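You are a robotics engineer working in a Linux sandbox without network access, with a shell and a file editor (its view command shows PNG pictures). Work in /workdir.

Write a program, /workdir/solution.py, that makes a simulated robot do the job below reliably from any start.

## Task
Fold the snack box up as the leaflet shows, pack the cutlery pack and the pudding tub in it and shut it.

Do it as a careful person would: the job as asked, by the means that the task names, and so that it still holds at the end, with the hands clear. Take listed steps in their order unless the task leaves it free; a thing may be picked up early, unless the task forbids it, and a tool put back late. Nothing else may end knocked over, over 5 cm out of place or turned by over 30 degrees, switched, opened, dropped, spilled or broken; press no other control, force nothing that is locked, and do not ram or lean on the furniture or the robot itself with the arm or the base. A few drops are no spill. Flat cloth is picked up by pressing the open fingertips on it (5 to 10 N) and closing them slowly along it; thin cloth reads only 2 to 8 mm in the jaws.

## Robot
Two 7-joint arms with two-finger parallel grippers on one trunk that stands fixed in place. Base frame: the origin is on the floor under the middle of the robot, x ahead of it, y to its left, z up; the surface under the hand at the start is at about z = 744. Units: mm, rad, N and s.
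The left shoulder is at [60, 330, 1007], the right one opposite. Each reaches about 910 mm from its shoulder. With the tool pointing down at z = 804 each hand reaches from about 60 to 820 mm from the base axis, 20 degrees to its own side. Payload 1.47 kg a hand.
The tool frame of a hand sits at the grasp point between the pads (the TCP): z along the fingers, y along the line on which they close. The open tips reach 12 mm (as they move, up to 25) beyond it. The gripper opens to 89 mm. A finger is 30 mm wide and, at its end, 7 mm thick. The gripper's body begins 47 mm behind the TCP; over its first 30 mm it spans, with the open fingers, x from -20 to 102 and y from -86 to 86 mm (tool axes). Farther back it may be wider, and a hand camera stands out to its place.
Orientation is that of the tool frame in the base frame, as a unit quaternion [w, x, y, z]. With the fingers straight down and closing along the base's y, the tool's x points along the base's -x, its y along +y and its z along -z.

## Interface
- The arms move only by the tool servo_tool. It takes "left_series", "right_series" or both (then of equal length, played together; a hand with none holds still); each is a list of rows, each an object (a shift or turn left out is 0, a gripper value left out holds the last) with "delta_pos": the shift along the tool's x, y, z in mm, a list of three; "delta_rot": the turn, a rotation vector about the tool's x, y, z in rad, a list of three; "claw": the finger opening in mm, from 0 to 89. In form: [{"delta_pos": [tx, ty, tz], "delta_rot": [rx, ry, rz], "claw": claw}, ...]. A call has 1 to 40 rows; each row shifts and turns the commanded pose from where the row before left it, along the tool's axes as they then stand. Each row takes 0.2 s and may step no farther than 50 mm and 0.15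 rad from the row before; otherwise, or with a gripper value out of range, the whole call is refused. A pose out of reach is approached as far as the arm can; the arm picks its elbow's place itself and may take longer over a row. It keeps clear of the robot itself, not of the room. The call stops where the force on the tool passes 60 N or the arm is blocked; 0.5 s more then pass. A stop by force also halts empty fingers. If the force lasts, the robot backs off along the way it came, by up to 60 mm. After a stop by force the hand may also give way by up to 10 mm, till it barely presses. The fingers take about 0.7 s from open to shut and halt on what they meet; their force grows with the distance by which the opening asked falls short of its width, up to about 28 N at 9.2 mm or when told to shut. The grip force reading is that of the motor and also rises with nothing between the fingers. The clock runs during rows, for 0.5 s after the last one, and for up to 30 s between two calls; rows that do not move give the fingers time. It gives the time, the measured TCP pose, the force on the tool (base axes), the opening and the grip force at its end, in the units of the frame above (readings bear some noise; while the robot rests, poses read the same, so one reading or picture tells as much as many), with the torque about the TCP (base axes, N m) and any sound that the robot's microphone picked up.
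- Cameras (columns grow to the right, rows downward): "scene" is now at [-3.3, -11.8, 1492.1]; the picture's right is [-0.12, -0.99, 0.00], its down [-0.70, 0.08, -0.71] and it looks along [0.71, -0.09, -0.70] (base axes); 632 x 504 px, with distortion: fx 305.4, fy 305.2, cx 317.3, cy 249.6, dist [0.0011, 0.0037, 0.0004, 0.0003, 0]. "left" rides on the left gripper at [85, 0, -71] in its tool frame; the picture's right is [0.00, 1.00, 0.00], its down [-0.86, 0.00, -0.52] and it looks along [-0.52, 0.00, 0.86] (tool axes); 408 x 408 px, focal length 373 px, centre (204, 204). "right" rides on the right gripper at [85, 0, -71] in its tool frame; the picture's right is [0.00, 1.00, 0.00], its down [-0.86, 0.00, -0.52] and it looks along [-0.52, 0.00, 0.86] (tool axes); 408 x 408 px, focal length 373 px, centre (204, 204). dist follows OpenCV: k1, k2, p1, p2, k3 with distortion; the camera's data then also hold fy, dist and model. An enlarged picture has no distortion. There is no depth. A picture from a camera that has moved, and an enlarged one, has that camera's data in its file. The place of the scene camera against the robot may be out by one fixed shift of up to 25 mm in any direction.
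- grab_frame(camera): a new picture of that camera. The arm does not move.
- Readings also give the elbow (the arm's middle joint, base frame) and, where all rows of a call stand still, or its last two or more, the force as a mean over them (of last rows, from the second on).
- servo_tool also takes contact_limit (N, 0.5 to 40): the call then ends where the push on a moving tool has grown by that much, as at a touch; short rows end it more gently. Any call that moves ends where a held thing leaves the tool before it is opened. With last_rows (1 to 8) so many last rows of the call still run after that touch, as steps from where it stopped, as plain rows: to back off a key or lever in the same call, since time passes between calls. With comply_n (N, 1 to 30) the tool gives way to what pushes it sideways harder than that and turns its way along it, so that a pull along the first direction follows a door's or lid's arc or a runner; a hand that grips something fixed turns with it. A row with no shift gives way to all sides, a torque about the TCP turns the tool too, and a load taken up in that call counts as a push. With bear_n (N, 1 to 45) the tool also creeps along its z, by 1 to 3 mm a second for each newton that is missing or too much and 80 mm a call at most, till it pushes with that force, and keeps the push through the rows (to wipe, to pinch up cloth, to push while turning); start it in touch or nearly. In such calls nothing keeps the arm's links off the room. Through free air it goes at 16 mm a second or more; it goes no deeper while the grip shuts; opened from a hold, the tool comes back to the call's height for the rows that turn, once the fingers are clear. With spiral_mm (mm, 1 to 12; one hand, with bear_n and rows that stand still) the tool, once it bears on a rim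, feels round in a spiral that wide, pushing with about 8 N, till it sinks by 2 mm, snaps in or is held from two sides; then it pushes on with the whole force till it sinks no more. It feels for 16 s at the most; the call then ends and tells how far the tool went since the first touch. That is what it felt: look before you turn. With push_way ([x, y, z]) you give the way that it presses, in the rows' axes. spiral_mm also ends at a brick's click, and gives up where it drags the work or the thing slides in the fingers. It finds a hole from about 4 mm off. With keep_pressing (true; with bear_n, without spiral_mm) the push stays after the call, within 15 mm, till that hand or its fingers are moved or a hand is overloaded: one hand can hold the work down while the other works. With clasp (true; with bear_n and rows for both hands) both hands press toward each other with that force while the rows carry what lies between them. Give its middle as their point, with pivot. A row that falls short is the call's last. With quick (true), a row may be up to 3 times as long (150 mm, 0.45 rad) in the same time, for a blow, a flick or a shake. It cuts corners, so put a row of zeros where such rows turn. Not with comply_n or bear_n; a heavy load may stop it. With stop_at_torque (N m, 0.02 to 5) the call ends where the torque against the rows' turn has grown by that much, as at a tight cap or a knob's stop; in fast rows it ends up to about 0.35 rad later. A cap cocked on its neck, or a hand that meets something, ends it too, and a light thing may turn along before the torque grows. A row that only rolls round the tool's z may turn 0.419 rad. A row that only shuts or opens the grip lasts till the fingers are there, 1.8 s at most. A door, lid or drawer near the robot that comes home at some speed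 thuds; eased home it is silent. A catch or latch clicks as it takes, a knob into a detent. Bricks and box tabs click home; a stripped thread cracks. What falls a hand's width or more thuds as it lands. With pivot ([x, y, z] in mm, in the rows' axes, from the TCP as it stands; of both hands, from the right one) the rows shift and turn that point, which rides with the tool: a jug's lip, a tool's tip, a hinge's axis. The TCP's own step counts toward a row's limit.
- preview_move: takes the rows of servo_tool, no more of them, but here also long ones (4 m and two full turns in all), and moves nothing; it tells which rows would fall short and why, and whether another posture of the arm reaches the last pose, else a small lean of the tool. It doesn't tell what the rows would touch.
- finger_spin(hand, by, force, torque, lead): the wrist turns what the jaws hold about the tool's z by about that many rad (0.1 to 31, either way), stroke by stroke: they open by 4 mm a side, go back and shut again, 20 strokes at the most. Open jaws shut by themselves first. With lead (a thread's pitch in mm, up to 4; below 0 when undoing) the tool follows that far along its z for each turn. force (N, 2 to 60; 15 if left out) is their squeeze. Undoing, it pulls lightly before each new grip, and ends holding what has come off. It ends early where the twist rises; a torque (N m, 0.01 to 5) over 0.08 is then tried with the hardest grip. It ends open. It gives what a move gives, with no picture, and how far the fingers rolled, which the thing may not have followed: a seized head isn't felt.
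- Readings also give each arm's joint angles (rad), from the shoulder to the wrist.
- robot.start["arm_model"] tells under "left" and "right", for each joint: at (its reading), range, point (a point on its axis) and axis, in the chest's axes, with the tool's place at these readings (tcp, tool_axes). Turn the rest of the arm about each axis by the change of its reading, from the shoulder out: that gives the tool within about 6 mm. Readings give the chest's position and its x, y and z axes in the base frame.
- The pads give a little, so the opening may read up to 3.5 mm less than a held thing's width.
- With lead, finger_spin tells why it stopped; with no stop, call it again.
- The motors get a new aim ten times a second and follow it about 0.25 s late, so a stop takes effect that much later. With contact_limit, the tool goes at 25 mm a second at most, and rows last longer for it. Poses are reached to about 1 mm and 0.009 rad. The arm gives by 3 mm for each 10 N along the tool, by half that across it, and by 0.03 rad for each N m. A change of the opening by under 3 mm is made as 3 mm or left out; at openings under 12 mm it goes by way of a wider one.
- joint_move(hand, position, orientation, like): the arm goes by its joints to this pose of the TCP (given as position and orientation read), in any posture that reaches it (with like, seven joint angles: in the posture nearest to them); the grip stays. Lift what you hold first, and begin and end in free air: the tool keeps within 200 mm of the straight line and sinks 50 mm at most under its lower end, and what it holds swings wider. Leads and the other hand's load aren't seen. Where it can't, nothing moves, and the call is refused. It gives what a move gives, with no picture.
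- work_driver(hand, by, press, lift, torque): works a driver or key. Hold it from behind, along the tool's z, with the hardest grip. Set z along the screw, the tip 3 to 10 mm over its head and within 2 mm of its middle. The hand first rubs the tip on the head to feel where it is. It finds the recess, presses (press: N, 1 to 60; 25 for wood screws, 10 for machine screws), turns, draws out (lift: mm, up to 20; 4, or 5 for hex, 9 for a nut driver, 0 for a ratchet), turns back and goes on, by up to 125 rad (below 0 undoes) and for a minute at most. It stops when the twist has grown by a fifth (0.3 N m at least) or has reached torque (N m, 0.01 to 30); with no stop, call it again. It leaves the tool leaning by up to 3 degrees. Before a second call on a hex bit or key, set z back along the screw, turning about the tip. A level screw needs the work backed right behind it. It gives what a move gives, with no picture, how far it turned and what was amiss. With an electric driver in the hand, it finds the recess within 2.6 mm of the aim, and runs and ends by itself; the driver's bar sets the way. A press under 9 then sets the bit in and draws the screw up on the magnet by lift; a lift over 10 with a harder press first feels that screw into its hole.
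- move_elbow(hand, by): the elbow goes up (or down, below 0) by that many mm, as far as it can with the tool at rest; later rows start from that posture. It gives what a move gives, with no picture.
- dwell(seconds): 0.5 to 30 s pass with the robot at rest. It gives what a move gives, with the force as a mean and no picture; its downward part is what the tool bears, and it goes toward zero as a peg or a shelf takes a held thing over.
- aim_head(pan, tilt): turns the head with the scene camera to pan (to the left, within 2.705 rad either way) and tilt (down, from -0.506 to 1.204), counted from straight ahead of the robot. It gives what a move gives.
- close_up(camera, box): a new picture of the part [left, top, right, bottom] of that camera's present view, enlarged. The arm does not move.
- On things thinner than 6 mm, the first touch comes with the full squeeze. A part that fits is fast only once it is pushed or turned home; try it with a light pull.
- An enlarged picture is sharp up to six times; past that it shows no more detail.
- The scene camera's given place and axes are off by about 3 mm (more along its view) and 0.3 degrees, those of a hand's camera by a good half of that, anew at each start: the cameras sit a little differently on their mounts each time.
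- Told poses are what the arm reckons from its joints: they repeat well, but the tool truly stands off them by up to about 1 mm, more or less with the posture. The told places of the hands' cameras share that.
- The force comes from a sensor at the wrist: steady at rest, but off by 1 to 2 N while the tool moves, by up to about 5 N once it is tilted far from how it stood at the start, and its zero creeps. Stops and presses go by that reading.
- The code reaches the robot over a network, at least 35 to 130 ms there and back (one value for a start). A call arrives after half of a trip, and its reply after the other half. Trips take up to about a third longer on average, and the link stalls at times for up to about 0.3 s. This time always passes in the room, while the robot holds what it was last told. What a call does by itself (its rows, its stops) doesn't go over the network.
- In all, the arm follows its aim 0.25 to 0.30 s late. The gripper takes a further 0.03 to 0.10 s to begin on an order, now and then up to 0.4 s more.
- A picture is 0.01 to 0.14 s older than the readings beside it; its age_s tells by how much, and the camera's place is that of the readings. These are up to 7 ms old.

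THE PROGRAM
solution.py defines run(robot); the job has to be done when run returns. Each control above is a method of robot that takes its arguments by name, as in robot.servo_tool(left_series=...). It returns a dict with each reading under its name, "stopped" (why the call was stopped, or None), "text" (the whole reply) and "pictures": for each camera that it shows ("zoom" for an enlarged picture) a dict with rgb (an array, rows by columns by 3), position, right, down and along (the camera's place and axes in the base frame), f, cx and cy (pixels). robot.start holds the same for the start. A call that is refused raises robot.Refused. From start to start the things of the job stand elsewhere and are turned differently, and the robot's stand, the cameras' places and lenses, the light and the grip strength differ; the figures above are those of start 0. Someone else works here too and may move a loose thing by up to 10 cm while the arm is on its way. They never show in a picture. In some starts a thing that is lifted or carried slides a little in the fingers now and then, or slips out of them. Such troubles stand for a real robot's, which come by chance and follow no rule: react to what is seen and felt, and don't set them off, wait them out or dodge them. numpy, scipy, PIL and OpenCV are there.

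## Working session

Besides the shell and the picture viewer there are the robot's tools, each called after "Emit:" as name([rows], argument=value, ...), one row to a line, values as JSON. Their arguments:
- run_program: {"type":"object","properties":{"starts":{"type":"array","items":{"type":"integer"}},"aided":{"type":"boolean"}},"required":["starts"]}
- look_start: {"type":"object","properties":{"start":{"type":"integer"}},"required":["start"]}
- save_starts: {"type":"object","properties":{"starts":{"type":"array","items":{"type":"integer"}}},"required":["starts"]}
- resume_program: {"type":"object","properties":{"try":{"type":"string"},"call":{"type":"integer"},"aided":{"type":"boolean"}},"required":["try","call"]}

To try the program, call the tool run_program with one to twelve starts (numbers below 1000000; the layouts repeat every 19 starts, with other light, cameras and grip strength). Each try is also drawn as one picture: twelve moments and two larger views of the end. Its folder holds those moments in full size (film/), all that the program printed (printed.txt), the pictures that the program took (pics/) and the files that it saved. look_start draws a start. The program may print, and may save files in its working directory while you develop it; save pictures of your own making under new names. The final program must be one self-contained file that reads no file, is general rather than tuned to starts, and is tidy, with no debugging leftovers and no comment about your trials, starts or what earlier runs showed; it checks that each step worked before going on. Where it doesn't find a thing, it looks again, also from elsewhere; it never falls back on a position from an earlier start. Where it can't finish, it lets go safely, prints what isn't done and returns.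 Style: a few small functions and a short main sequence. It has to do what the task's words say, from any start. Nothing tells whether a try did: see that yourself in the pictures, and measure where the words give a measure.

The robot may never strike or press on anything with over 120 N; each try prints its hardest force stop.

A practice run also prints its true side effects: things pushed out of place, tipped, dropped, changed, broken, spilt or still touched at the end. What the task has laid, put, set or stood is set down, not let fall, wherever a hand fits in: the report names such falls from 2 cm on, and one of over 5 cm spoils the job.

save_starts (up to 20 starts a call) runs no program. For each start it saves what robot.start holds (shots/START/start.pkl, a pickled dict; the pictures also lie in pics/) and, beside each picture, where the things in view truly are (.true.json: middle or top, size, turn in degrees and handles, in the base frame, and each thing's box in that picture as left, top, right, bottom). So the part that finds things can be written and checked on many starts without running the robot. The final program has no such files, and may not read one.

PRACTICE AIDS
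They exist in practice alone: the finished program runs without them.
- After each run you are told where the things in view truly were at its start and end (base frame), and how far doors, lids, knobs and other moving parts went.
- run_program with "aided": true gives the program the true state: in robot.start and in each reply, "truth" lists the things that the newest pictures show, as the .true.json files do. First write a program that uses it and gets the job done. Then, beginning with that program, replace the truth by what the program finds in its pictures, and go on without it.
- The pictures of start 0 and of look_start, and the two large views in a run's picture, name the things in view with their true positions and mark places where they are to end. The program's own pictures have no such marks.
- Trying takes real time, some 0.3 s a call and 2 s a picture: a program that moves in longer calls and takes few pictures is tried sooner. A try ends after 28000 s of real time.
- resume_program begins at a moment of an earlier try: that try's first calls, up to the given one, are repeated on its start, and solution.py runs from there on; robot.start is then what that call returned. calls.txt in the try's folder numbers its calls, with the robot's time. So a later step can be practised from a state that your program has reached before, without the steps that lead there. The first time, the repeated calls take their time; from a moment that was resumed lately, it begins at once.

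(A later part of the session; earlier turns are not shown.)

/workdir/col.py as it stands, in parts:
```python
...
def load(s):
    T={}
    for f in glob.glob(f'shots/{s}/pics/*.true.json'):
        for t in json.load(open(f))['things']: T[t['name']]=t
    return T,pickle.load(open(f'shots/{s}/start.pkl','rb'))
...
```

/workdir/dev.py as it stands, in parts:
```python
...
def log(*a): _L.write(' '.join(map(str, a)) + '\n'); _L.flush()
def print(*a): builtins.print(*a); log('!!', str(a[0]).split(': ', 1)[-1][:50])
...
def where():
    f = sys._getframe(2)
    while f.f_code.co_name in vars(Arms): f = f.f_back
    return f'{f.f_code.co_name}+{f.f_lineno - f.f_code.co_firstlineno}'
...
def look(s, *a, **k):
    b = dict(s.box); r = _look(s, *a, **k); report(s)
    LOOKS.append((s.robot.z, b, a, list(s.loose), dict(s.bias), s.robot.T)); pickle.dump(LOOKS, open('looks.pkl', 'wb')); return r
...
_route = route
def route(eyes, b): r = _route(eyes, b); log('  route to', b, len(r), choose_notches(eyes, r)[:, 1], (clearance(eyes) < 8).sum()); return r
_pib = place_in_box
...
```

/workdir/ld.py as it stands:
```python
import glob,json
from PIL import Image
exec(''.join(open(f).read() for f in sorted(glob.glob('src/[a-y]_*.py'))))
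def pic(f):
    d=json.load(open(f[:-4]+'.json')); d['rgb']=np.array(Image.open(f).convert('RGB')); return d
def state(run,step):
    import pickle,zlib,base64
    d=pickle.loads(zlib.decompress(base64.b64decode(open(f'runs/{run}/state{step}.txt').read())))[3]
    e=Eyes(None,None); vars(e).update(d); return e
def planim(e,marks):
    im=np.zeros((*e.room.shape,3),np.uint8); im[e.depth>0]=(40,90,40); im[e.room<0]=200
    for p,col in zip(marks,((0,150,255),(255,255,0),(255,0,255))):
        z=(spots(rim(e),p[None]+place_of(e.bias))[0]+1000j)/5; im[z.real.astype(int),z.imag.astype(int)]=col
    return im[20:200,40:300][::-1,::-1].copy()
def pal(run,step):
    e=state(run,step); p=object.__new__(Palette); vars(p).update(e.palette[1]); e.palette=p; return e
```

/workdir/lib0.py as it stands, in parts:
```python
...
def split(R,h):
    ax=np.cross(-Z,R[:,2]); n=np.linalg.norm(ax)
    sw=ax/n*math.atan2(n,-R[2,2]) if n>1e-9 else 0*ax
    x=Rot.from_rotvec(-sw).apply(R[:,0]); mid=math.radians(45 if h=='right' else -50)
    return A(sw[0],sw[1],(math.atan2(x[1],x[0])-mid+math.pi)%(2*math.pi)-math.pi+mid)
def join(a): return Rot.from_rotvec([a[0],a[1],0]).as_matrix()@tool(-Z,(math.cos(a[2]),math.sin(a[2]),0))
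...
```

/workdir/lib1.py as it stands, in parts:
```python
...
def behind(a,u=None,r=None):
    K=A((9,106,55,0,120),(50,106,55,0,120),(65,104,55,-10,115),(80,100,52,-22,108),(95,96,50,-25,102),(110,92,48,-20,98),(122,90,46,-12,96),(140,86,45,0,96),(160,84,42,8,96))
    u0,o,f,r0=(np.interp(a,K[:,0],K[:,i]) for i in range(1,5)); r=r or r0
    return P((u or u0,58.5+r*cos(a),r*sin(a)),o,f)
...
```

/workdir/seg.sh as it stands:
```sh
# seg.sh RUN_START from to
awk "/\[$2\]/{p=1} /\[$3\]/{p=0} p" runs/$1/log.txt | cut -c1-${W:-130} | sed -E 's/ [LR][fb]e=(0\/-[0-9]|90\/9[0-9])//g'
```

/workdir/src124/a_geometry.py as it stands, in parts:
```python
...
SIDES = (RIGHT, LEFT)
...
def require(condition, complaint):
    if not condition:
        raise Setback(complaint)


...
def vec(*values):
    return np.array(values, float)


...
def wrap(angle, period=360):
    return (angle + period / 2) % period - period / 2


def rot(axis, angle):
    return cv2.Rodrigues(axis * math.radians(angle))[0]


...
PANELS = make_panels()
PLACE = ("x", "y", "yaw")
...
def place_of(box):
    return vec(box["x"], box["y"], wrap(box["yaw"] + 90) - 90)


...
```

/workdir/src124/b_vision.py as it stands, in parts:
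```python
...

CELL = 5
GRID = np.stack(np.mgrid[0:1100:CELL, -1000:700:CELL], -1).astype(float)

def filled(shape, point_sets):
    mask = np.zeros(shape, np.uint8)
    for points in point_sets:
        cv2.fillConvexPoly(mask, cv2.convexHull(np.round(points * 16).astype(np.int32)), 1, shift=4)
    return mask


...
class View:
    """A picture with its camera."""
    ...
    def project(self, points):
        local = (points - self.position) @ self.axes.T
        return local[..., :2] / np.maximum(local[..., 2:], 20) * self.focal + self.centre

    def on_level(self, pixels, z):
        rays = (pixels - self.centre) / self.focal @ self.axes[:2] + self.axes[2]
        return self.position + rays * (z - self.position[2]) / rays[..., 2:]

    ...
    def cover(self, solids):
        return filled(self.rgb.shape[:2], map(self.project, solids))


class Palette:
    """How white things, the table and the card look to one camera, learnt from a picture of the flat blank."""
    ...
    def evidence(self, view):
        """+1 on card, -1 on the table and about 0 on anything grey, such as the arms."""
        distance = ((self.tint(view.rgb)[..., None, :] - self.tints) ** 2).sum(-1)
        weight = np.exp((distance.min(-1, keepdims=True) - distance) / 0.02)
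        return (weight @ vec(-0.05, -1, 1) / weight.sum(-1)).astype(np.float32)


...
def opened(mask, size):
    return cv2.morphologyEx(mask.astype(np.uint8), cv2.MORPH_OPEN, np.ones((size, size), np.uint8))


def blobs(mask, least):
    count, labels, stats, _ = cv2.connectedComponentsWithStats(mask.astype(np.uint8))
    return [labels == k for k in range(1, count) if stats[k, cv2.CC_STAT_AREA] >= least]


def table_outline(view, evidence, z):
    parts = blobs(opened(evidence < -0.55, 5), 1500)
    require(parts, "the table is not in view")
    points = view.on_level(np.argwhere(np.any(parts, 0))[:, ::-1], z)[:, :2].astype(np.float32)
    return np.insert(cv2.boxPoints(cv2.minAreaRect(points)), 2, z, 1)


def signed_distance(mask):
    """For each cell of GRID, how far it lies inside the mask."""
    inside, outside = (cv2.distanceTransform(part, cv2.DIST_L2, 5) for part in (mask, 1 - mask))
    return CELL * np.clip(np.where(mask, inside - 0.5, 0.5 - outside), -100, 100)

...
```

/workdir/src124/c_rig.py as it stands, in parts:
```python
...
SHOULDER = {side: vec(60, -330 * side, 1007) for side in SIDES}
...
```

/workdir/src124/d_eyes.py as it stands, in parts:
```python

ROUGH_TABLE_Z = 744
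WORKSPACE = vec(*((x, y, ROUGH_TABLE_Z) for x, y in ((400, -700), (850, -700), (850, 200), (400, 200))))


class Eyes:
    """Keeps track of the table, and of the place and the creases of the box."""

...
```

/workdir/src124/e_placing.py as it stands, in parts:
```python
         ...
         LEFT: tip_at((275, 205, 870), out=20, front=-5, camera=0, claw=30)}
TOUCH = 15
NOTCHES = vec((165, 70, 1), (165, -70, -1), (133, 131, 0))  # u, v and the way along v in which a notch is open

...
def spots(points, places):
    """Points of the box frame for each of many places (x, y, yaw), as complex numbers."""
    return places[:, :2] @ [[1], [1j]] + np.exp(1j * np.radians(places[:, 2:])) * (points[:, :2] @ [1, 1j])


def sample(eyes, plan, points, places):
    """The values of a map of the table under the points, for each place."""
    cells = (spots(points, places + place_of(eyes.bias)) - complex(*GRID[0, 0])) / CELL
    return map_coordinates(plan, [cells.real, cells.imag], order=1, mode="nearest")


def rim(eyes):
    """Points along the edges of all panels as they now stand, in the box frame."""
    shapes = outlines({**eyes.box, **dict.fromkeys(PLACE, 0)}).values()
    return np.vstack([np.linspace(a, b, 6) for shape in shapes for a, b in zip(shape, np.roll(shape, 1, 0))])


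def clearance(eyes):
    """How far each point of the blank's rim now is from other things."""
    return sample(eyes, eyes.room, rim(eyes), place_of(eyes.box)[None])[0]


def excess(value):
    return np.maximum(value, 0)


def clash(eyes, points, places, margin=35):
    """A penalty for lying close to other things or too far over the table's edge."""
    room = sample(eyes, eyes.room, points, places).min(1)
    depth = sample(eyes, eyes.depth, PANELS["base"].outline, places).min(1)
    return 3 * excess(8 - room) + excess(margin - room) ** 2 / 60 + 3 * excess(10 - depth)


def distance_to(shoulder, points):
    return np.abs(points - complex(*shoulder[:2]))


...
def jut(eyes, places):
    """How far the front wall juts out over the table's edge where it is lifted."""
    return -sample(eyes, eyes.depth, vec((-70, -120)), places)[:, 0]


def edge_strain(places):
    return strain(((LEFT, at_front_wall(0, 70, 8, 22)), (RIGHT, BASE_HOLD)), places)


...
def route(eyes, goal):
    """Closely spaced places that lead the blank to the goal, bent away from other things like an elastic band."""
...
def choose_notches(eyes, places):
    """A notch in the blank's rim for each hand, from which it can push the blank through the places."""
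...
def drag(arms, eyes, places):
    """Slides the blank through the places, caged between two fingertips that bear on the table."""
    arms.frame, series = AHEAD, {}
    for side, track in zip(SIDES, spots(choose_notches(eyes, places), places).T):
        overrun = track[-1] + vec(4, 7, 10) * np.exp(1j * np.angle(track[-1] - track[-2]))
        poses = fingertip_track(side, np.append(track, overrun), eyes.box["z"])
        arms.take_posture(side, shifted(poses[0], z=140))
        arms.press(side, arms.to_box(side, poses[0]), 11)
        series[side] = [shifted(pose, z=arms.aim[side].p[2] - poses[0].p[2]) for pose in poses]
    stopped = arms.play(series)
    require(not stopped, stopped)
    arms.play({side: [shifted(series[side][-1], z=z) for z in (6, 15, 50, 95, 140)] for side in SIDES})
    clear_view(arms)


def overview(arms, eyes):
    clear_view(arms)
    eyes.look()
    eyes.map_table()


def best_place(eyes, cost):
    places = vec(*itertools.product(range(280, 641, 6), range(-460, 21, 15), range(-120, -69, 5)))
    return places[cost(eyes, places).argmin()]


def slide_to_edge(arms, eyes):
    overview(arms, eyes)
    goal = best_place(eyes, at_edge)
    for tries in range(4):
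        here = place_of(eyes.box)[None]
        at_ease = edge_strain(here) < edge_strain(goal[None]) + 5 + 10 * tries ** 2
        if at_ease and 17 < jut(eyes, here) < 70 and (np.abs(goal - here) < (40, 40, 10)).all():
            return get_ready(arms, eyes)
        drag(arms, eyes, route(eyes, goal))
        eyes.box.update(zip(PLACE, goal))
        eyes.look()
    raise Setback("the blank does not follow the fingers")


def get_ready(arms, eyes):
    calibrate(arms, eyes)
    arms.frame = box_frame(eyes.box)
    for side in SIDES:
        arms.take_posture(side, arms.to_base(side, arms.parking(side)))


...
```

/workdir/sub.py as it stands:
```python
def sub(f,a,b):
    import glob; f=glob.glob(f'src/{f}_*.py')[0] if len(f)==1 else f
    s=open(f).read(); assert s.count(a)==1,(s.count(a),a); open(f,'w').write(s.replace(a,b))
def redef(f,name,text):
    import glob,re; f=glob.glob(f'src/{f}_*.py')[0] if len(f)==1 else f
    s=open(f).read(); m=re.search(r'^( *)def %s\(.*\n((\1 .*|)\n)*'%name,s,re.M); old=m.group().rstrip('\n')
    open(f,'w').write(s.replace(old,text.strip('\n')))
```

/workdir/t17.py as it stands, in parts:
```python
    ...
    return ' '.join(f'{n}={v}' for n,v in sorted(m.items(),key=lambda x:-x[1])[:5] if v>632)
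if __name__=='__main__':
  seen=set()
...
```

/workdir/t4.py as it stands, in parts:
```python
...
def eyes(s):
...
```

View /workdir/m.png

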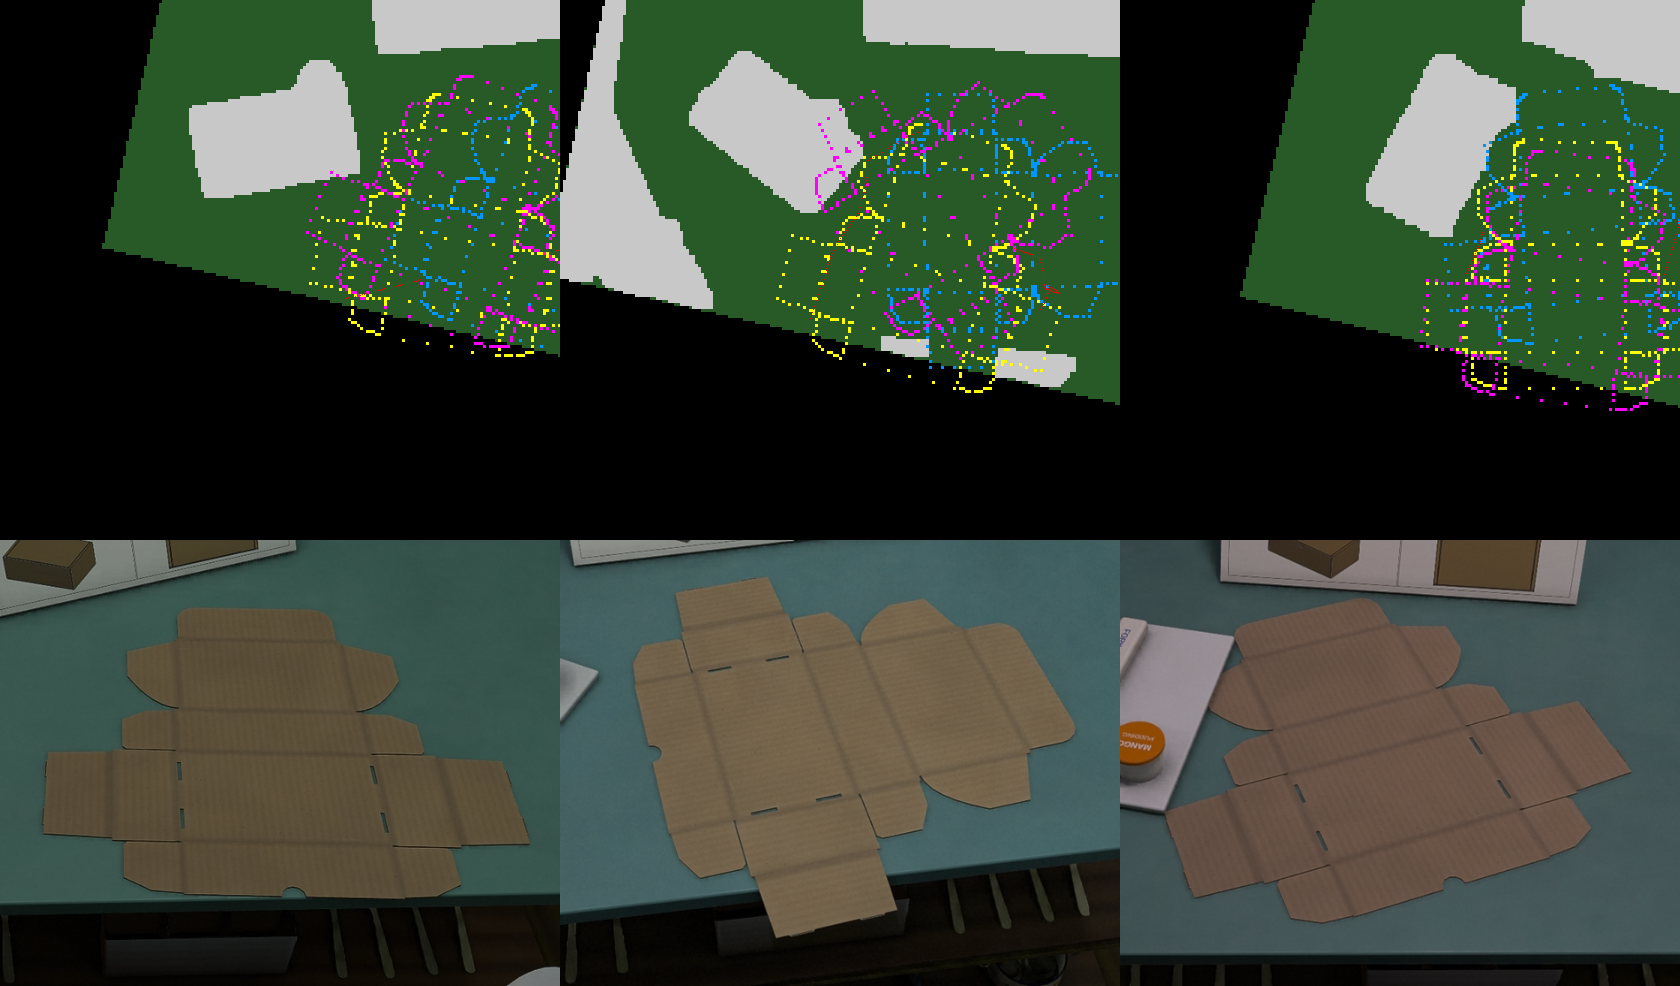

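```bash
cd /workdir; cat > t21.py <<'E'
from ld import *
import sys
out=[]
for r in sys.argv[1:]:
    e=pal(r,3); f=sorted(glob.glob(f'runs/{r}/pics/*scene.png'))[3]; v=View(pic(f)); ev=e.palette.evidence(v)
    a=np.clip(v.rgb*1.6,0,255).astype(np.uint8); b=np.dstack([np.clip(128+127*ev,0,255)]*3).astype(np.uint8)
    for im in (a,b): cv2.polylines(im,[v.project(e.table).round().astype(np.int32)],True,(255,0,0))
    out.append(np.hstack([a,b]))
Image.fromarray(np.vstack(out)).save('m.png')
E
python3 t21.py 125_start88
```

```text
(no output)
```

View /workdir/m.png

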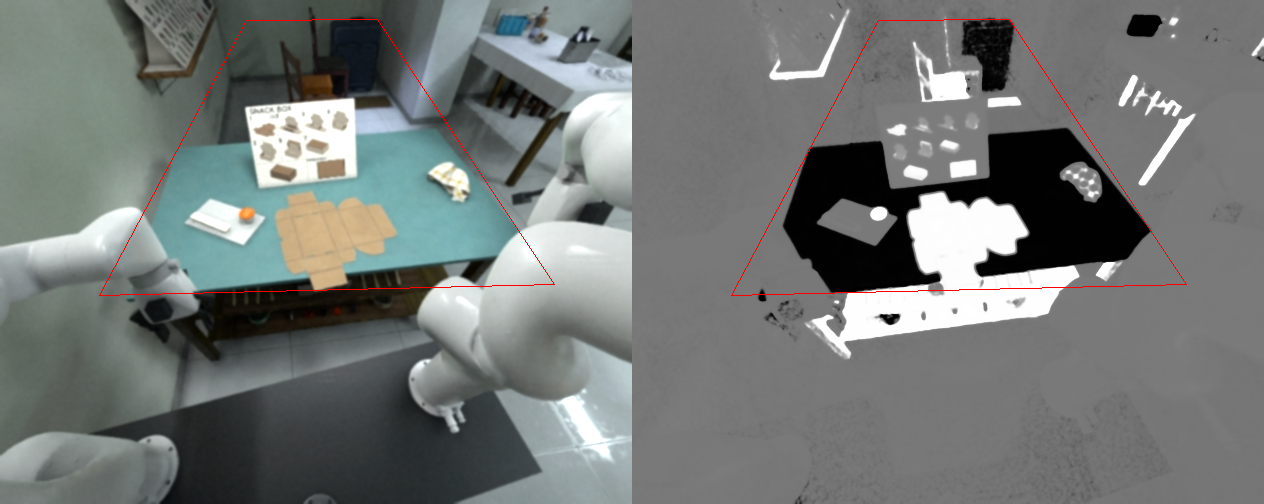

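```bash
cd /workdir; diff -r src src124 && echo same; ls shots | tr '\n' ' '; cat t19.py; ls runs | awk -F_ '{print $1}' | uniq -c | tail -14
```

```text
same
0 1 10 11 12 13 14 15 16 17 18 19 2 20 21 22 23 24 25 26 27 28 29 3 30 31 32 33 34 35 36 37 4 5 6 7 8 9 from ld import *
seen=set()
for d in sorted(glob.glob('runs/0[789]?_*')+glob.glob('runs/11[58]_*'))[::-1]:
    s=int(d.split('start')[1]); f=d+'/pics/005_scene.png'
    if s in seen or not glob.glob(f): continue
    seen.add(s); v=View(pic(f)); p=Palette(v,v.cover([WORKSPACE])>0); w=np.log(p.white)[::2]; p.white=np.ones(3)
    px=v.rgb.reshape(-1,3); g=np.median(p.tint(px[px.sum(1)>np.median(px.sum(1))]),0)
    px=v.rgb[300:].reshape(-1,3); h=np.median(p.tint(px[px.sum(1)>np.percentile(px.sum(1),85)]),0)
    print(s,w.round(2),g.round(2),h.round(2),(p.tints[1:]+w-h).round(2).ravel())
      1 112
      1 113
      1 114
     11 115
      1 116
      1 117
     11 118
      4 119
      4 120
      6 121
      6 122
      1 123
      1 124
     10 125
```

```bash
cd /workdir; cat > p.py <<'E'
from sub import *
redef('b','table_outline','''
def table_outline(view, evidence, z):
    """The rectangle round the table-coloured parts of the workspace, lined up with the edge nearest to the robot."""
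    parts = [part for part in blobs(opened(evidence < -0.55, 5), 1500) if (part & view.cover([WORKSPACE])).any()]
    require(parts, "the table is not in view")
    points = view.on_level(np.argwhere(np.any(parts, 0))[:, ::-1], z)
    points = points[np.abs(points).max(1) < 1500]
    axes = max((rot(Z, angle) for angle in np.arange(-40, 40, 0.25)), key=lambda R: ((points + 100 * Y) @ R[:, 0]).min())
    (near, right, _), (far, left, _) = (points @ axes).min(0), (points @ axes).max(0)
    return np.float32(vec((near, right, z), (far, right, z), (far, left, z), (near, left, z)) @ axes.T)
''')
sub('d','''

ROUGH_TABLE_Z = 744
WORKSPACE = vec(*((x, y, ROUGH_TABLE_Z) for x, y in ((400, -700), (850, -700), (850, 200), (400, 200))))

''','\n')
sub('b','CELL = 5\n','''ROUGH_TABLE_Z = 744
WORKSPACE = vec(*((x, y, ROUGH_TABLE_Z) for x, y in ((400, -700), (850, -700), (850, 200), (400, 200))))
CELL = 5
''')
E
python3 p.py; cat > t22.py <<'E'
from ld import *
def old(view, evidence, z):
    parts = blobs(opened(evidence < -0.55, 5), 1500)
    points = view.on_level(np.argwhere(np.any(parts, 0))[:, ::-1], z)[:, :2].astype(np.float32)
    return np.insert(cv2.boxPoints(cv2.minAreaRect(points)), 2, z, 1)
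def front(t):
    a,b=t[np.argsort(t[:,0])[:2]]; return np.round([np.interp(y,*zip(*sorted([(a[1],a[0]),(b[1],b[0])]))) for y in (0,-400)])
seen=set(); o=[]
for d in sorted(glob.glob('runs/0[789]?_*')+glob.glob('runs/11[58]_*')+glob.glob('runs/12[25]_*'))[::-1]:
    s=int(d.split('start')[1]); f=d+'/pics/005_scene.png'
    if s in seen or not glob.glob(f): continue
    seen.add(s); v=View(pic(f)); p=Palette(v,v.cover([WORKSPACE])>0); ev=p.evidence(v)
    a,b=front(old(v,ev,744)),front(table_outline(v,ev,744)); o.append((s%19,s,b.astype(int).tolist(),(b-a).astype(int).tolist()))
for x in sorted(o): print(*x,end=' | ')
E
python3 t22.py
```

```text
0 0 [469, 368] [0, 0] | 0 19 [467, 363] [0, -2] | 0 57 [458, 354] [0, -1] | 1 1 [332, 242] [-1, 1] | 1 20 [336, 244] [1, 3] | 1 39 [336, 245] [0, 2] | 2 2 [378, 381] [9, 6] | 2 40 [376, 379] [1, -1] | 2 78 [378, 383] [0, 0] | 3 3 [403, 344] [-1, 2] | 3 22 [394, 332] [0, -1] | 3 41 [407, 343] [0, 0] | 3 79 [397, 339] [-1, -1] | 4 23 [393, 295] [-1, 3] | 4 42 [394, 294] [1, 3] | 4 80 [387, 289] [-1, 3] | 5 5 [511, 417] [0, 0] | 5 43 [513, 422] [-1, -1] | 5 81 [514, 419] [0, -2] | 6 6 [259, 317] [0, 0] | 6 63 [256, 314] [0, 2] | 7 7 [439, 337] [0, 0] | 7 45 [428, 324] [0, 1] | 7 83 [422, 325] [-2, 3] | 8 8 [412, 464] [0, 1] | 8 84 [410, 459] [0, -1] | 9 9 [241, 292] [0, 2] | 9 28 [244, 293] [-1, 0] | 9 85 [242, 291] [0, 2] | 10 29 [337, 239] [-1, 4] | 10 67 [342, 240] [1, 2] | 11 11 [427, 217] [-19, 16] | 11 87 [422, 211] [-17, 15] | 12 12 [441, 397] [0, 0] | 12 31 [442, 398] [0, 0] | 12 88 [444, 399] [17, 59] | 13 13 [360, 332] [0, 0] | 13 51 [357, 324] [0, 0] | 14 14 [382, 449] [0, 0] | 14 52 [383, 450] [0, 1] | 15 15 [434, 524] [0, 0] | 15 34 [434, 525] [0, 3] | 16 16 [492, 418] [-1, 0] | 17 17 [467, 419] [0, 0] | 17 36 [481, 436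] [0, 0] | 18 18 [438, 371] [1, -1] | 18 37 [435, 372] [-2, 3] | 
```

```bash
cd /workdir; cat > t21.py <<'E'
from ld import *
import sys
out=[]
for r in sys.argv[1:]:
    e=pal(r,3); f=sorted(glob.glob(f'runs/{r}/pics/*scene.png'))[3]; v=View(pic(f)); ev=e.palette.evidence(v)
    a=np.clip(v.rgb*1.6,0,255).astype(np.uint8); b=np.dstack([np.clip(128+127*ev,0,255)]*3).astype(np.uint8)
    for im in (a,b):
        cv2.polylines(im,[v.project(e.table).round().astype(np.int32)],True,(255,0,0))
        cv2.polylines(im,[v.project(table_outline(v,ev,e.box['z'])).round().astype(np.int32)],True,(0,255,0))
    out.append(np.hstack([a,b])[50:420])
Image.fromarray(np.vstack(out)).save('m.png')
E
python3 t21.py 125_start87
```

```text
(no output)
```

View /workdir/m.png

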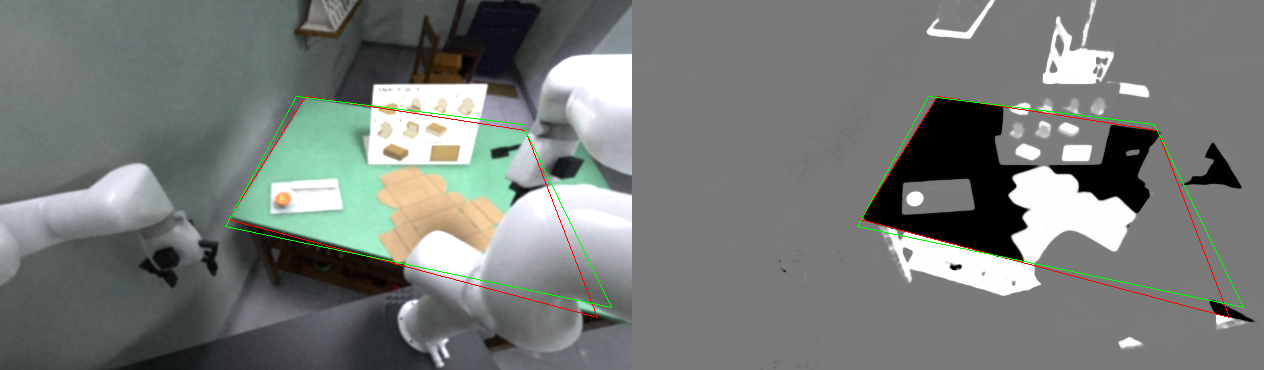

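```bash
cd /workdir; cat > p.py <<'E'
from sub import *
redef('b','table_outline','''
def table_outline(view, evidence, z):
    """The rectangle round the table-coloured parts of the workspace, lined up with their straight near edge."""
    def on_edge(axes):
        ahead = points @ axes[:, 0]
        return np.maximum(ahead.min() + 25 - ahead, 0).sum()

    parts = [part for part in blobs(opened(evidence < -0.55, 5), 1500) if (part & view.cover([WORKSPACE])).any()]
    require(parts, "the table is not in view")
    points = view.on_level(np.argwhere(np.any(parts, 0))[:, ::-1], z)
    points = points[np.abs(points).max(1) < 1500]
    axes = max((rot(Z, angle) for angle in np.arange(-40, 40, 0.25)), key=on_edge)
    (near, right, _), (far, left, _) = (points @ axes).min(0), (points @ axes).max(0)
    return np.float32(vec((near, right, z), (far, right, z), (far, left, z), (near, left, z)) @ axes.T)
''')
E
python3 p.py; sed -i 's/^for x in sorted(o): print/for x in sorted(o):\n  if max(map(abs,x[3]))>3: print/' t22.py; python3 t22.py; cat t15.py t18.py
```

```text
2 2 [378, 381] [9, 6] | 11 11 [446, 206] [0, 5] | 11 87 [439, 201] [0, 5] | 12 88 [443, 399] [16, 59] | from ld import *
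seen=set()
for d in sorted(glob.glob('runs/0[789]?_*')+glob.glob('runs/115_*'))[::-1]:
    s=int(d.split('start')[1])%19
    if s in seen and s not in (0,6,7,18): continue
    try: e=state(d.split('/')[1],2); assert 'z' in e.bias
    except Exception as x: continue
    seen.add(s); g=best_place(e,at_edge); r=route(e,g); c=clearance(e)
    print(s,d[5:],place_of(e.box).round(),g,choose_notches(e,r)[:,1],edge_strain(g[None]).round(),jut(e,g[None]).round(),round(c.min()),(c<15).sum())
from ld import *
for d in ('098_start19','115_start0','115_start6','115_start8','115_start28','098_start28','076_start9','115_start11','115_start12','115_start13','115_start16','115_start17','115_start18','081_start5'):
    eyes=state(d,2); places=route(eyes,best_place(eyes,at_edge)); o=d
    for side in SIDES:
      for n in NOTCHES:
        notch=(n*(side,1,1))[None]
        track, depth, open_way = spots(notch, places), sample(eyes, eyes.depth, notch, places), notch[0, 2]
        own, other = distance_to(SHOULDER[side], track), distance_to(SHOULDER[-side], track)
        moves = np.diff(spots(vec((120 * side, 0)), places)[:, 0]) / np.exp(1j * np.radians(places[1:, 2]))
        c=dict(o=excess(moves.imag * open_way).sum(),far=excess(own.max() - 780) ** 2 / 25,near=excess(350 - own.min()) + 2 * excess(330 - other.min()),d=10 * excess(15 - depth[0, 0]) + 3 * excess(10 - depth.min()),r=3 * excess(40 - sample(eyes, eyes.room, notch, places).min()))
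        o+=' %s%d:'%('RL'[side<0],n[1])+','.join('%s%d'%x for x in c.items() if x[1]>=1)
    print(o)
```

```bash
cd /workdir; cat > push.py <<'E'
from ld import *
from scipy.ndimage import distance_transform_edt as edt, gaussian_filter
M=filled((800,800),[(p.outline[:,:2]+400)[:,::-1] for p in PANELS.values()])
M=cv2.morphologyEx(M,cv2.MORPH_CLOSE,np.ones((5,5),np.uint8))
D=gaussian_filter(edt(1-M)-edt(M),1); G=np.gradient(D); P=np.argwhere(M)-400; C=complex(*P.mean(0)); RHO=np.abs(P@[1,1j]-C).mean()
def simulate(place,tracks,mu=0.5,r=6):
    e=np.exp(1j*np.radians(place[2])); c=complex(*place[:2])+e*C
    T=np.array(tracks).T; T=np.vstack([np.linspace(a,b,4,endpoint=False) for a,b in zip(T,T[1:])]); prev=[(f-c)/e+C for f in T[0]]
    for row in T:
        for it in range(4):
            for k,f in enumerate(row):
                q=(f-c)/e+C; i,j=int(round(q.real))+400,int(round(q.imag))+400
                if not(0<=i<800 and 0<=j<800): continue
                n=complex(G[0][i,j],G[1][i,j]); d=D[i,j]+((q-complex(i-400,j-400))*n.conjugate()).real-r
                if d<0 and abs(n)>.1:
                    n/=abs(n); arm=q-C; sl=((q-prev[k])/n).imag; F=-n+1j*n*np.clip(sl/-d,-mu,mu)
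                    w=(arm.conjugate()*F).imag/RHO**2; v=F+1j*w*arm; s=d/min((v/n).real,-.3)
                    c+=s*F*e; e*=np.exp(1j*w*s)
        prev=[(f-c)/e+C for f in row]
    o=c-e*C; return vec(o.real,o.imag,wrap(np.degrees(np.angle(e))+90)-90)
def sim_drag(places,pair):
    tr=[np.append(t,t[-1]+vec(4,7,10)*np.exp(1j*np.angle(t[-1]-t[-2]))) for t in spots(pair,places).T]
    return simulate(places[0],tr)
if __name__=='__main__':
  import re
  for d in sorted(glob.glob('runs/125_*')):
    r=d[5:]; e=state(r,3); R=route(e,best_place(e,at_edge)); n=choose_notches(e,R)
    L=open(d+'/log.txt').read().split('[4]')[0]; m=re.search(r'route.*\n  box (\S+ \S+ \S+)',L)
    print(r,R[0].round(),R[-1],n[:,1],sim_drag(R,n).round(),m and m.group(1))
E
python3 push.py
```

```text
125_start39 [ 441. -171.  -68.] [ 400. -160.  -95.] [70. 70.] [ 392. -161.  -93.] 399 -158 -94.4
125_start78 [ 509. -138.  -66.] [ 448. -160.  -95.] [70. 70.] [ 450. -161.  -97.] 452 -158 -95.3
125_start79 [ 549. -225. -104.] [ 466. -175. -100.] [70. 70.] [ 463. -175. -101.] 466 -179 -99.8
125_start80 [ 522. -176.  -95.] [ 436. -160. -110.] [70. 70.] [ 434. -156. -110.] 437 -154 -109.3
125_start81 [ 550. -377. -106.] [ 538. -250. -100.] [ 70. -70.] [ 552. -245. -104.] 572 -241 -111.7
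125_start83 [ 558. -282.  -84.] [ 472. -250.  -90.] [70. 70.] [ 469. -252.  -91.] 450 -243 -96.6
125_start84 [ 563.  -78. -114.] [ 514. -145.  -90.] [70. 70.] [ 500. -138.  -93.] 486 -128 -99.8
125_start85 [ 439. -170.  -31.] [ 352. -175.  -85.] [ 70. 131.] [ 347. -184.  -85.] 420 -182 -50.4
125_start87 [ 316. -557.  -83.] [ 328. -370. -115.] [ 70. 131.] [ 307. -356. -117.] 324 -369 -113.4
125_start88 [ 618. -158. -179.] [ 496.  -85. -105.] [131. -70.] [ 509.  -87. -108.] 628 -84 -148.6
```

```bash
cd /workdir; cat > t23.py <<'E'
from push import *
import re
cases=[]
for d in sorted(glob.glob('runs/11[58]_*')+glob.glob('runs/12[25]_*')):
    L=open(d+'/log.txt').read().split('[4]')[0]
    for m in re.finditer(r'box (\S+ \S+ \S+) .*\n  route to \[(.*?)\] \d+ \[(.*?)\] (\d+)\n(?=  box (\S+ \S+ \S+))',L):
        a,g,n,_,b=(np.array(x.split(),float) for x in m.groups())
        pair=vec(*[NOTCHES[list(NOTCHES[:,1]).index(v)]*(s,1,1) for v,s in zip(n,SIDES)])
        R=np.linspace(a,g,2+int(np.linalg.norm((g-a)*(1,1,3))/4)); s=[sim_drag(R,pair,mu=mu) for mu in (0.05,0.25)]
        err=lambda p:np.linalg.norm((p-b)*(1,1,3))
        if err(g)>20 or err(s[0])>20: print(d[5:],a.round(),g,n,'got',b.round(),'sim',*[x.round() for x in s])
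        cases.append((err(g),*map(err,s)))
print(len(cases),np.mean(cases,0))
E
sed -i 's/def sim_drag(places,pair):/def sim_drag(places,pair,**k):/; s/return simulate(places\[0\],tr)/return simulate(places[0],tr,**k)/' push.py; python3 t23.py
```

```text
115_start0 [ 568. -162.  -95.] [ 514. -175. -100.] [ 70. 131.] got [ 504. -132. -112.] sim [ 515. -167. -100.] [ 515. -167. -100.]
115_start12 [ 619. -158. -180.] [ 502. -175. -100.] [131. -70.] got [ 534. -172. -110.] sim [ 517. -179. -102.] [ 517. -179. -102.]
115_start17 [ 595. -289. -127.] [ 520. -250. -100.] [ 70. -70.] got [ 600. -257. -125.] sim [ 527. -247. -101.] [ 528. -247. -101.]
115_start18 [ 558. -193. -100.] [ 490. -190. -105.] [70. 70.] got [ 449. -140. -126.] sim [ 488. -187. -105.] [ 488. -187. -105.]
115_start18 [ 449. -140. -126.] [ 490. -190. -105.] [131. 131.] got [ 491. -190. -105.] sim [ 493. -157. -111.] [ 491. -162. -110.]
115_start6 [428. -80. -77.] [346. -85. -90.] [ 70. 131.] got [332. -68. -97.] sim [345. -76. -90.] [345. -77. -90.]
115_start6 [381. -74. -88.] [346. -85. -90.] [ 70. 131.] got [327. -64. -98.] sim [345. -75. -90.] [345. -78. -90.]
115_start8 [ 561.  -78. -114.] [ 514. -175.  -90.] [131.  70.] got [ 500. -163.  -94.] sim [ 505. -172.  -92.] [ 505. -172.  -92.]
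118_start51 [ 573. -301. -169.] [ 430. -265. -100.] [ 70. -70.] got [ 472. -259. -109.] sim [ 441. -264. -101.] [ 442. -264. -101.]
122_start36 [ 595. -288. -127.] [ 526. -250. -100.] [ 70. -70.] got [ 610. -249. -127.] sim [ 534. -247. -101.] [ 534. -247. -101.]
122_start36 [ 610. -249. -127.] [ 526. -250. -100.] [ 70. -70.] got [ 580. -248. -116.] sim [ 530. -248. -100.] [ 530. -248. -100.]
125_start81 [ 551. -377. -106.] [ 538. -250. -100.] [ 70. -70.] got [ 572. -241. -112.] sim [ 554. -245. -104.] [ 553. -245. -104.]
125_start81 [ 572. -241. -112.] [ 538. -250. -100.] [ 70. -70.] got [ 563. -248. -104.] sim [ 554. -256. -104.] [ 554. -256. -104.]
125_start83 [ 558. -282.  -84.] [ 472. -250.  -90.] [70. 70.] got [ 450. -243.  -97.] sim [ 469. -252.  -91.] [ 469. -253.  -91.]
125_start84 [ 563.  -77. -114.] [ 514. -145.  -90.] [70. 70.] got [ 486. -128. -100.] sim [ 500. -138.  -94.] [ 500. -138.  -93.]
125_start85 [ 439. -170.  -31.] [ 352. -175.  -85.] [ 70. 131.] got [ 420. -182.  -50.] sim [ 356. -164.  -87.] [ 347. -184.  -85.]
125_start88 [ 618. -158. -179.] [ 508.  -85. -105.] [131. -70.] got [ 628.  -84. -149.] sim [ 521.  -88. -108.] [ 522.  -88. -108.]
125_start88 [ 628.  -84. -149.] [ 508.  -85. -105.] [131.  70.] got [ 507. -106. -105.] sim [ 508.  -82. -104.] [ 508.  -81. -104.]
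51 [25.42972967 23.76235278 23.68825698]
```

```bash
cd /workdir; sed -i 's/sim_drag(R,pair,mu=mu) for mu in (0.05,0.25)/sim_drag(R,pair,mu=.3,r=r) for r in (1,3)/' t23.py; python3 t23.py | cut -d' ' -f1,2- | sed -E 's/\[ ?[0-9]+\. +-?[0-9]+\. +-?[0-9]+\.\] //' 
```

```text
115_start0 [ 514. -175. -100.] [ 70. 131.] got [ 504. -132. -112.] sim [ 520. -163. -100.] [ 519. -164. -100.]
115_start12 [ 502. -175. -100.] [131. -70.] got [ 534. -172. -110.] sim [ 615. -160. -139.] [ 615. -156. -138.]
115_start17 [ 520. -250. -100.] [ 70. -70.] got [ 600. -257. -125.] sim [ 610. -254. -131.] [ 610. -252. -130.]
115_start18 [ 490. -190. -105.] [70. 70.] got [ 449. -140. -126.] sim [ 494. -185. -105.] [ 492. -186. -104.]
115_start18 [ 490. -190. -105.] [131. 131.] got [ 491. -190. -105.] sim [ 484. -161. -110.] [ 486. -163. -110.]
115_start6 [346. -85. -90.] [ 70. 131.] got [332. -68. -97.] sim [350. -85. -90.] [348. -85. -91.]
115_start6 [346. -85. -90.] [ 70. 131.] got [327. -64. -98.] sim [350. -78. -90.] [348. -78. -90.]
115_start8 [ 514. -175.  -90.] [131.  70.] got [ 500. -163.  -94.] sim [ 502. -164.  -94.] [ 503. -167.  -93.]
118_start43 [ 538. -265. -100.] [ 70. -70.] got [ 551. -259. -104.] sim [ 562. -254. -114.] [ 549. -260. -106.]
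118_start51 [ 430. -265. -100.] [ 70. -70.] got [ 472. -259. -109.] sim [ 579. -286. -156.] [ 576. -284. -153.]
118_start57 [ 508. -130. -110.] [ 70. -70.] got [ 506. -134. -111.] sim [ 528. -130. -115.] [ 524. -130. -115.]
122_start36 [ 526. -250. -100.] [ 70. -70.] got [ 610. -249. -127.] sim [ 612. -250. -130.] [ 612. -248. -130.]
122_start36 [ 526. -250. -100.] [ 70. -70.] got [ 580. -248. -116.] sim [ 603. -253. -124.] [ 602. -251. -124.]
122_start63 [352. -85. -90.] [ 70. -70.] got [350. -80. -92.] sim [369. -78. -95.] [366. -81. -95.]
125_start81 [ 538. -250. -100.] [ 70. -70.] got [ 572. -241. -112.] sim [ 566. -238. -115.] [ 550. -245. -106.]
125_start81 [ 538. -250. -100.] [ 70. -70.] got [ 563. -248. -104.] sim [ 567. -249. -108.] [ 566. -251. -108.]
125_start83 [ 472. -250.  -90.] [70. 70.] got [ 450. -243.  -97.] sim [ 474. -257.  -91.] [ 472. -255.  -91.]
125_start84 [ 514. -145.  -90.] [70. 70.] got [ 486. -128. -100.] sim [ 503. -132.  -94.] [ 502. -134.  -94.]
125_start85 [ 352. -175.  -85.] [ 70. 131.] got [ 420. -182.  -50.] sim [ 351. -179.  -84.] [ 352. -177.  -85.]
125_start88 [ 508.  -85. -105.] [131. -70.] got [ 628.  -84. -149.] sim [ 680.  -97. -166.] [ 681.  -92. -165.]
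125_start88 [ 508.  -85. -105.] [131.  70.] got [ 507. -106. -105.] sim [ 512.  -76. -105.] [ 511.  -78. -104.]
51 [25.42972967 24.30808699 22.97083453]
```

```bash
cd /workdir; cat > p.py <<'E'
from sub import *
redef('e','choose_notches','''
def lag(side, notch, places):
    """How far a fingertip would move out through the open end of its notch, leaving the blank behind."""
    moves = np.diff(spots(vec((120 * side, 0)), places)[:, 0]) / np.exp(1j * np.radians(places[1:, 2]))
    return excess(moves.imag * notch[2]).sum()


def choose_notches(eyes, places):
    """A notch in the blank's rim for each hand, from which it can push the blank through the places."""
    def cost(side, notch):
        track, depth = spots(notch[None], places), sample(eyes, eyes.depth, notch[None], places)
        own, other = distance_to(SHOULDER[side], track), distance_to(SHOULDER[-side], track)
        return ((1.5 * lag(side, notch, places) if notch[2] else 38)
                + excess(own.max() - 780) ** 2 / 200 + 10 * excess(own.max() - 865)
                + excess(350 - own.min()) + 2 * excess(330 - other.min())
                + 10 * excess(15 - depth[0, 0]) + 3 * excess(10 - depth.min())
                + 4 * excess(40 - sample(eyes, eyes.room, notch[None], places).min()))

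    pairs = (vec(right, left * (-1, 1, 1)) for right, left in itertools.product(NOTCHES, repeat=2))
    return min(pairs, key=lambda pair: sum(map(cost, SIDES, pair)) + excess(150 - np.diff(spots(pair, places)).imag.min()))
''')
E
python3 p.py
cat > t24.py <<'E'
from push import *
import pickle,os,sys
from multiprocessing import Pool
if not os.path.exists('lay19.pkl'):
    S={}
    for d in sorted(glob.glob('runs/0[789]?_*')+glob.glob('runs/11[58]_*')+glob.glob('runs/12[25]_*'))[::-1]:
        n=int(d.split('start')[1]); s=n%19
        if s in S or n==88: continue
        try: e=state(d[5:],2); assert 'z' in e.bias
        except Exception: continue
        S[s]={k:vars(e)[k] for k in('box','bias','room','depth')}
    pickle.dump(S,open('lay19.pkl','wb'))
S=pickle.load(open('lay19.pkl','rb'))
class A:pass
def job(a):
    s,r=a; e=Eyes(None,None); vars(e).update(S[s]); e.box=dict(e.box); o=[]; free=rim(e)[clearance(e)>30]; worst=[99]
    def drag_(arms,eyes,places):
        n=choose_notches(e,places); e.got=sim_drag(places,n,mu=.3,r=r); o.append('%d/%d:%d(%d)'%(*n[:,1],len(places),np.linalg.norm((e.got-places[-1])*(1,1,3))))
        worst.append(sample(e,e.room,free,places+np.linspace(0,1,len(places))[:,None]*(e.got-places[-1])).min())
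    g=slide_to_edge.__globals__; g.update(drag=drag_,overview=lambda *a:0,get_ready=lambda *a:0); e.look=lambda:e.box.update(zip(PLACE,e.got))
    p=place_of(e.box)
    try: slide_to_edge(None,e)
    except Setback: o.append('FAIL')
    return '%d r%s yaw%d gap%d '%(s,r,p[2],min(worst))+' '.join(o)
R=Pool(4).map(job,[(s,r) for s in sorted(S) for r in (2,5)])
for a,b in zip(R[::2],R[1::2]): print(a,'|',b.split(' ',3)[3])
E
time python3 t24.py
```

```text
0 r2 yaw-94 gap30 70/131:22(3) | gap30 70/131:22(2)
1 r2 yaw-68 gap49 70/70:24(12) | gap49 70/70:24(10)
2 r2 yaw-66 gap41 70/70:29(5) | gap41 70/70:29(5)
3 r2 yaw-103 gap30 70/70:26(5) | gap30 70/70:26(2)
4 r2 yaw-95 gap28 70/70:26(7) | gap31 70/70:26(5)
5 r2 yaw-105 gap36 70/70:34(12) | gap36 70/70:34(12)
6 r2 yaw-77 gap30 70/131:24(9) | gap30 70/131:24(8)
7 r2 yaw-84 gap32 70/70:25(6) | gap32 70/70:25(3)
8 r2 yaw-114 gap69 70/70:29(20) | gap69 70/70:29(19)
9 r2 yaw-30 gap40 70/131:48(4) | gap40 70/131:48(9)
10 r2 yaw-92 gap30 70/70:27(6) | gap30 70/70:27(4)
11 r2 yaw-83 gap27 70/131:54(21) | gap21 70/131:54(13)
12 r2 yaw-179 gap4 131/-70:70(90) 70/70:24(7) | gap-3 131/-70:70(97) 70/70:26(6)
13 r2 yaw-168 gap36 70/-70:65(222) 70/-70:57(194) 70/-70:50(176) 70/70:46(5) FAIL | gap32 70/-70:65(169) 70/70:44(5)
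14 r2 yaw-65 gap39 70/70:33(7) | gap39 70/70:33(4)
15 r2 yaw-82 gap70 70/70:26(8) | gap70 70/70:26(8)
16 r2 yaw-42 gap31 70/70:35(17) | gap31 70/70:35(15)
17 r2 yaw-126 gap38 70/70:30(6) | gap38 70/70:30(4)
18 r2 yaw-100 gap40 70/70:19(5) | gap40 70/70:19(3)
real	0m31.816s
user	0m50.351s
sys	0m7.878s
```

```bash
cd /workdir; cat > p.py <<'E'
from sub import *
redef('e','lag','''
def lag(pair, places):
    """How far the fingertips would have to pull toward the open ends of their notches, where they slip out."""
    moves = np.diff(spots(CENTROID, places)[:, 0]) / np.exp(1j * np.radians(places[1:, 2]))
    lever = np.where(moves.real < 0, *pair[:, 1]) - CENTROID[0, 1]
    twist = 120 * np.radians(np.diff(places[:, 2])) + moves.real * lever / 165
    return sum(excess((moves.imag + side * twist) * notch[2]).sum() for side, notch in zip(SIDES, pair))
''')
redef('e','choose_notches','''
def choose_notches(eyes, places):
    """The least cost of pushing the blank through the places, and the notch in its rim for each hand."""
    def cost(side, notch):
        track, depth = spots(notch, places), sample(eyes, eyes.depth, notch, places)
        own, other = distance_to(SHOULDER[side], track), distance_to(SHOULDER[-side], track)
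        return (38 * (notch[0, 2] == 0) + excess(own.max() - 780) ** 2 / 200 + 10 * excess(own.max() - 860)
                + excess(350 - own.min()) + 2 * excess(330 - other.min())
                + 10 * excess(15 - depth[0, 0]) + 3 * excess(10 - depth.min())
                + 4 * excess(40 - sample(eyes, eyes.room, notch, places).min()))

    pairs = [vec(right, left * (-1, 1, 1)) for right, left in itertools.product(NOTCHES, repeat=2)]
    costs = [sum(map(cost, SIDES, pair[:, None])) + 1.5 * lag(pair, places)
             + excess(150 - np.diff(spots(pair, places)).imag.min()) for pair in pairs]
    return min(costs), pairs[np.argmin(costs)]


def next_stop(eyes, goal):
    """The goal, or a place to change notches at if no pair of them serves well all the way."""
    def effort(*stops):
        legs = [np.linspace(a, b, 8) for a, b in zip((start, *stops), stops)]
        return sum(60 + choose_notches(eyes, leg)[0] + clash(eyes, free_rim, leg[-1:], 60)[0] for leg in legs)

    start, free_rim, shifts = place_of(eyes.box), rim(eyes)[clearance(eyes) > 30], range(-80, 81, 40)
    stops = (start + share * (goal - start) + (x, y, 0) for share in (0.1, 0.3, 0.6) for x in shifts for y in shifts)
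    return min([(goal,), *((stop, goal) for stop in stops)], key=lambda way: effort(*way))[0]
''')
sub('e','spots(choose_notches(eyes, places), places)','spots(choose_notches(eyes, places)[1], places)')
sub('e','TOUCH = 15\n','TOUCH, CENTROID = 15, vec((0, 65))\n')
redef('e','slide_to_edge','''
def slide_to_edge(arms, eyes):
    overview(arms, eyes)
    goal = best_place(eyes, at_edge)
    for drags in itertools.count():
        here = place_of(eyes.box)[None]
        at_ease = edge_strain(here) < edge_strain(goal[None]) + 5 + 10 * drags ** 2
        if at_ease and 17 < jut(eyes, here) < 70 and (np.abs(goal - here) < (40, 40, 10)).all():
            return get_ready(arms, eyes)
        require(drags < 5, "the blank does not follow the fingers")
        stop = next_stop(eyes, goal)
        drag(arms, eyes, route(eyes, stop))
        eyes.box.update(zip(PLACE, stop))
        eyes.look()
''')
sub('dev.py','choose_notches(eyes, r)[:, 1]','choose_notches(eyes, r)[1][:, 1]')
sub('dev.py',"log('  route to', b,","log('  route to', b.round(),")
sub('t24.py','n=choose_notches(e,places);','n=choose_notches(e,places)[1];')
E
python3 p.py; python3 -c "
from push import *; print(C,RHO)"; time python3 t24.py
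```

```text
(0.052245850184564145+61.78797762207709j) 140.64697244113208
0 r2 yaw-94 gap30 70/131:22(3) | gap30 70/131:22(2)
1 r2 yaw-68 gap49 70/70:24(12) | gap49 70/70:24(10)
2 r2 yaw-66 gap41 70/70:29(5) | gap41 70/70:29(5)
3 r2 yaw-103 gap30 70/70:26(5) | gap30 70/70:26(2)
4 r2 yaw-95 gap28 70/70:26(7) | gap31 70/70:26(5)
5 r2 yaw-105 gap36 70/70:34(12) | gap36 70/70:34(12)
6 r2 yaw-77 gap25 70/-70:24(24) 70/131:8(5) | gap30 70/-70:24(16) 70/131:6(2)
7 r2 yaw-84 gap32 70/70:25(6) | gap32 70/70:25(3)
8 r2 yaw-114 gap69 70/70:29(20) | gap69 70/70:29(19)
9 r2 yaw-30 gap40 70/131:48(4) | gap40 70/131:48(9)
10 r2 yaw-92 gap30 70/70:27(6) | gap30 70/70:27(4)
11 r2 yaw-83 gap27 70/131:54(21) | gap21 70/131:54(13)
12 r2 yaw-179 gap42 131/-70:47(13) 70/70:32(9) | gap42 131/-70:47(8) 70/70:32(5)
13 r2 yaw-168 gap43 70/-70:48(6) 70/70:32(8) | gap40 70/-70:48(4) 70/70:32(5)
14 r2 yaw-65 gap39 70/70:33(7) | gap39 70/70:33(4)
15 r2 yaw-82 gap70 70/70:26(8) | gap70 70/70:26(8)
16 r2 yaw-42 gap31 70/70:35(17) | gap31 70/70:35(15)
17 r2 yaw-126 gap38 70/-70:23(15) 70/70:25(7) | gap35 70/-70:23(12) 70/70:26(8)
18 r2 yaw-100 gap40 70/70:19(5) | gap40 70/70:19(3)
real	0m36.771s
user	1m2.335s
sys	0m7.733s
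```

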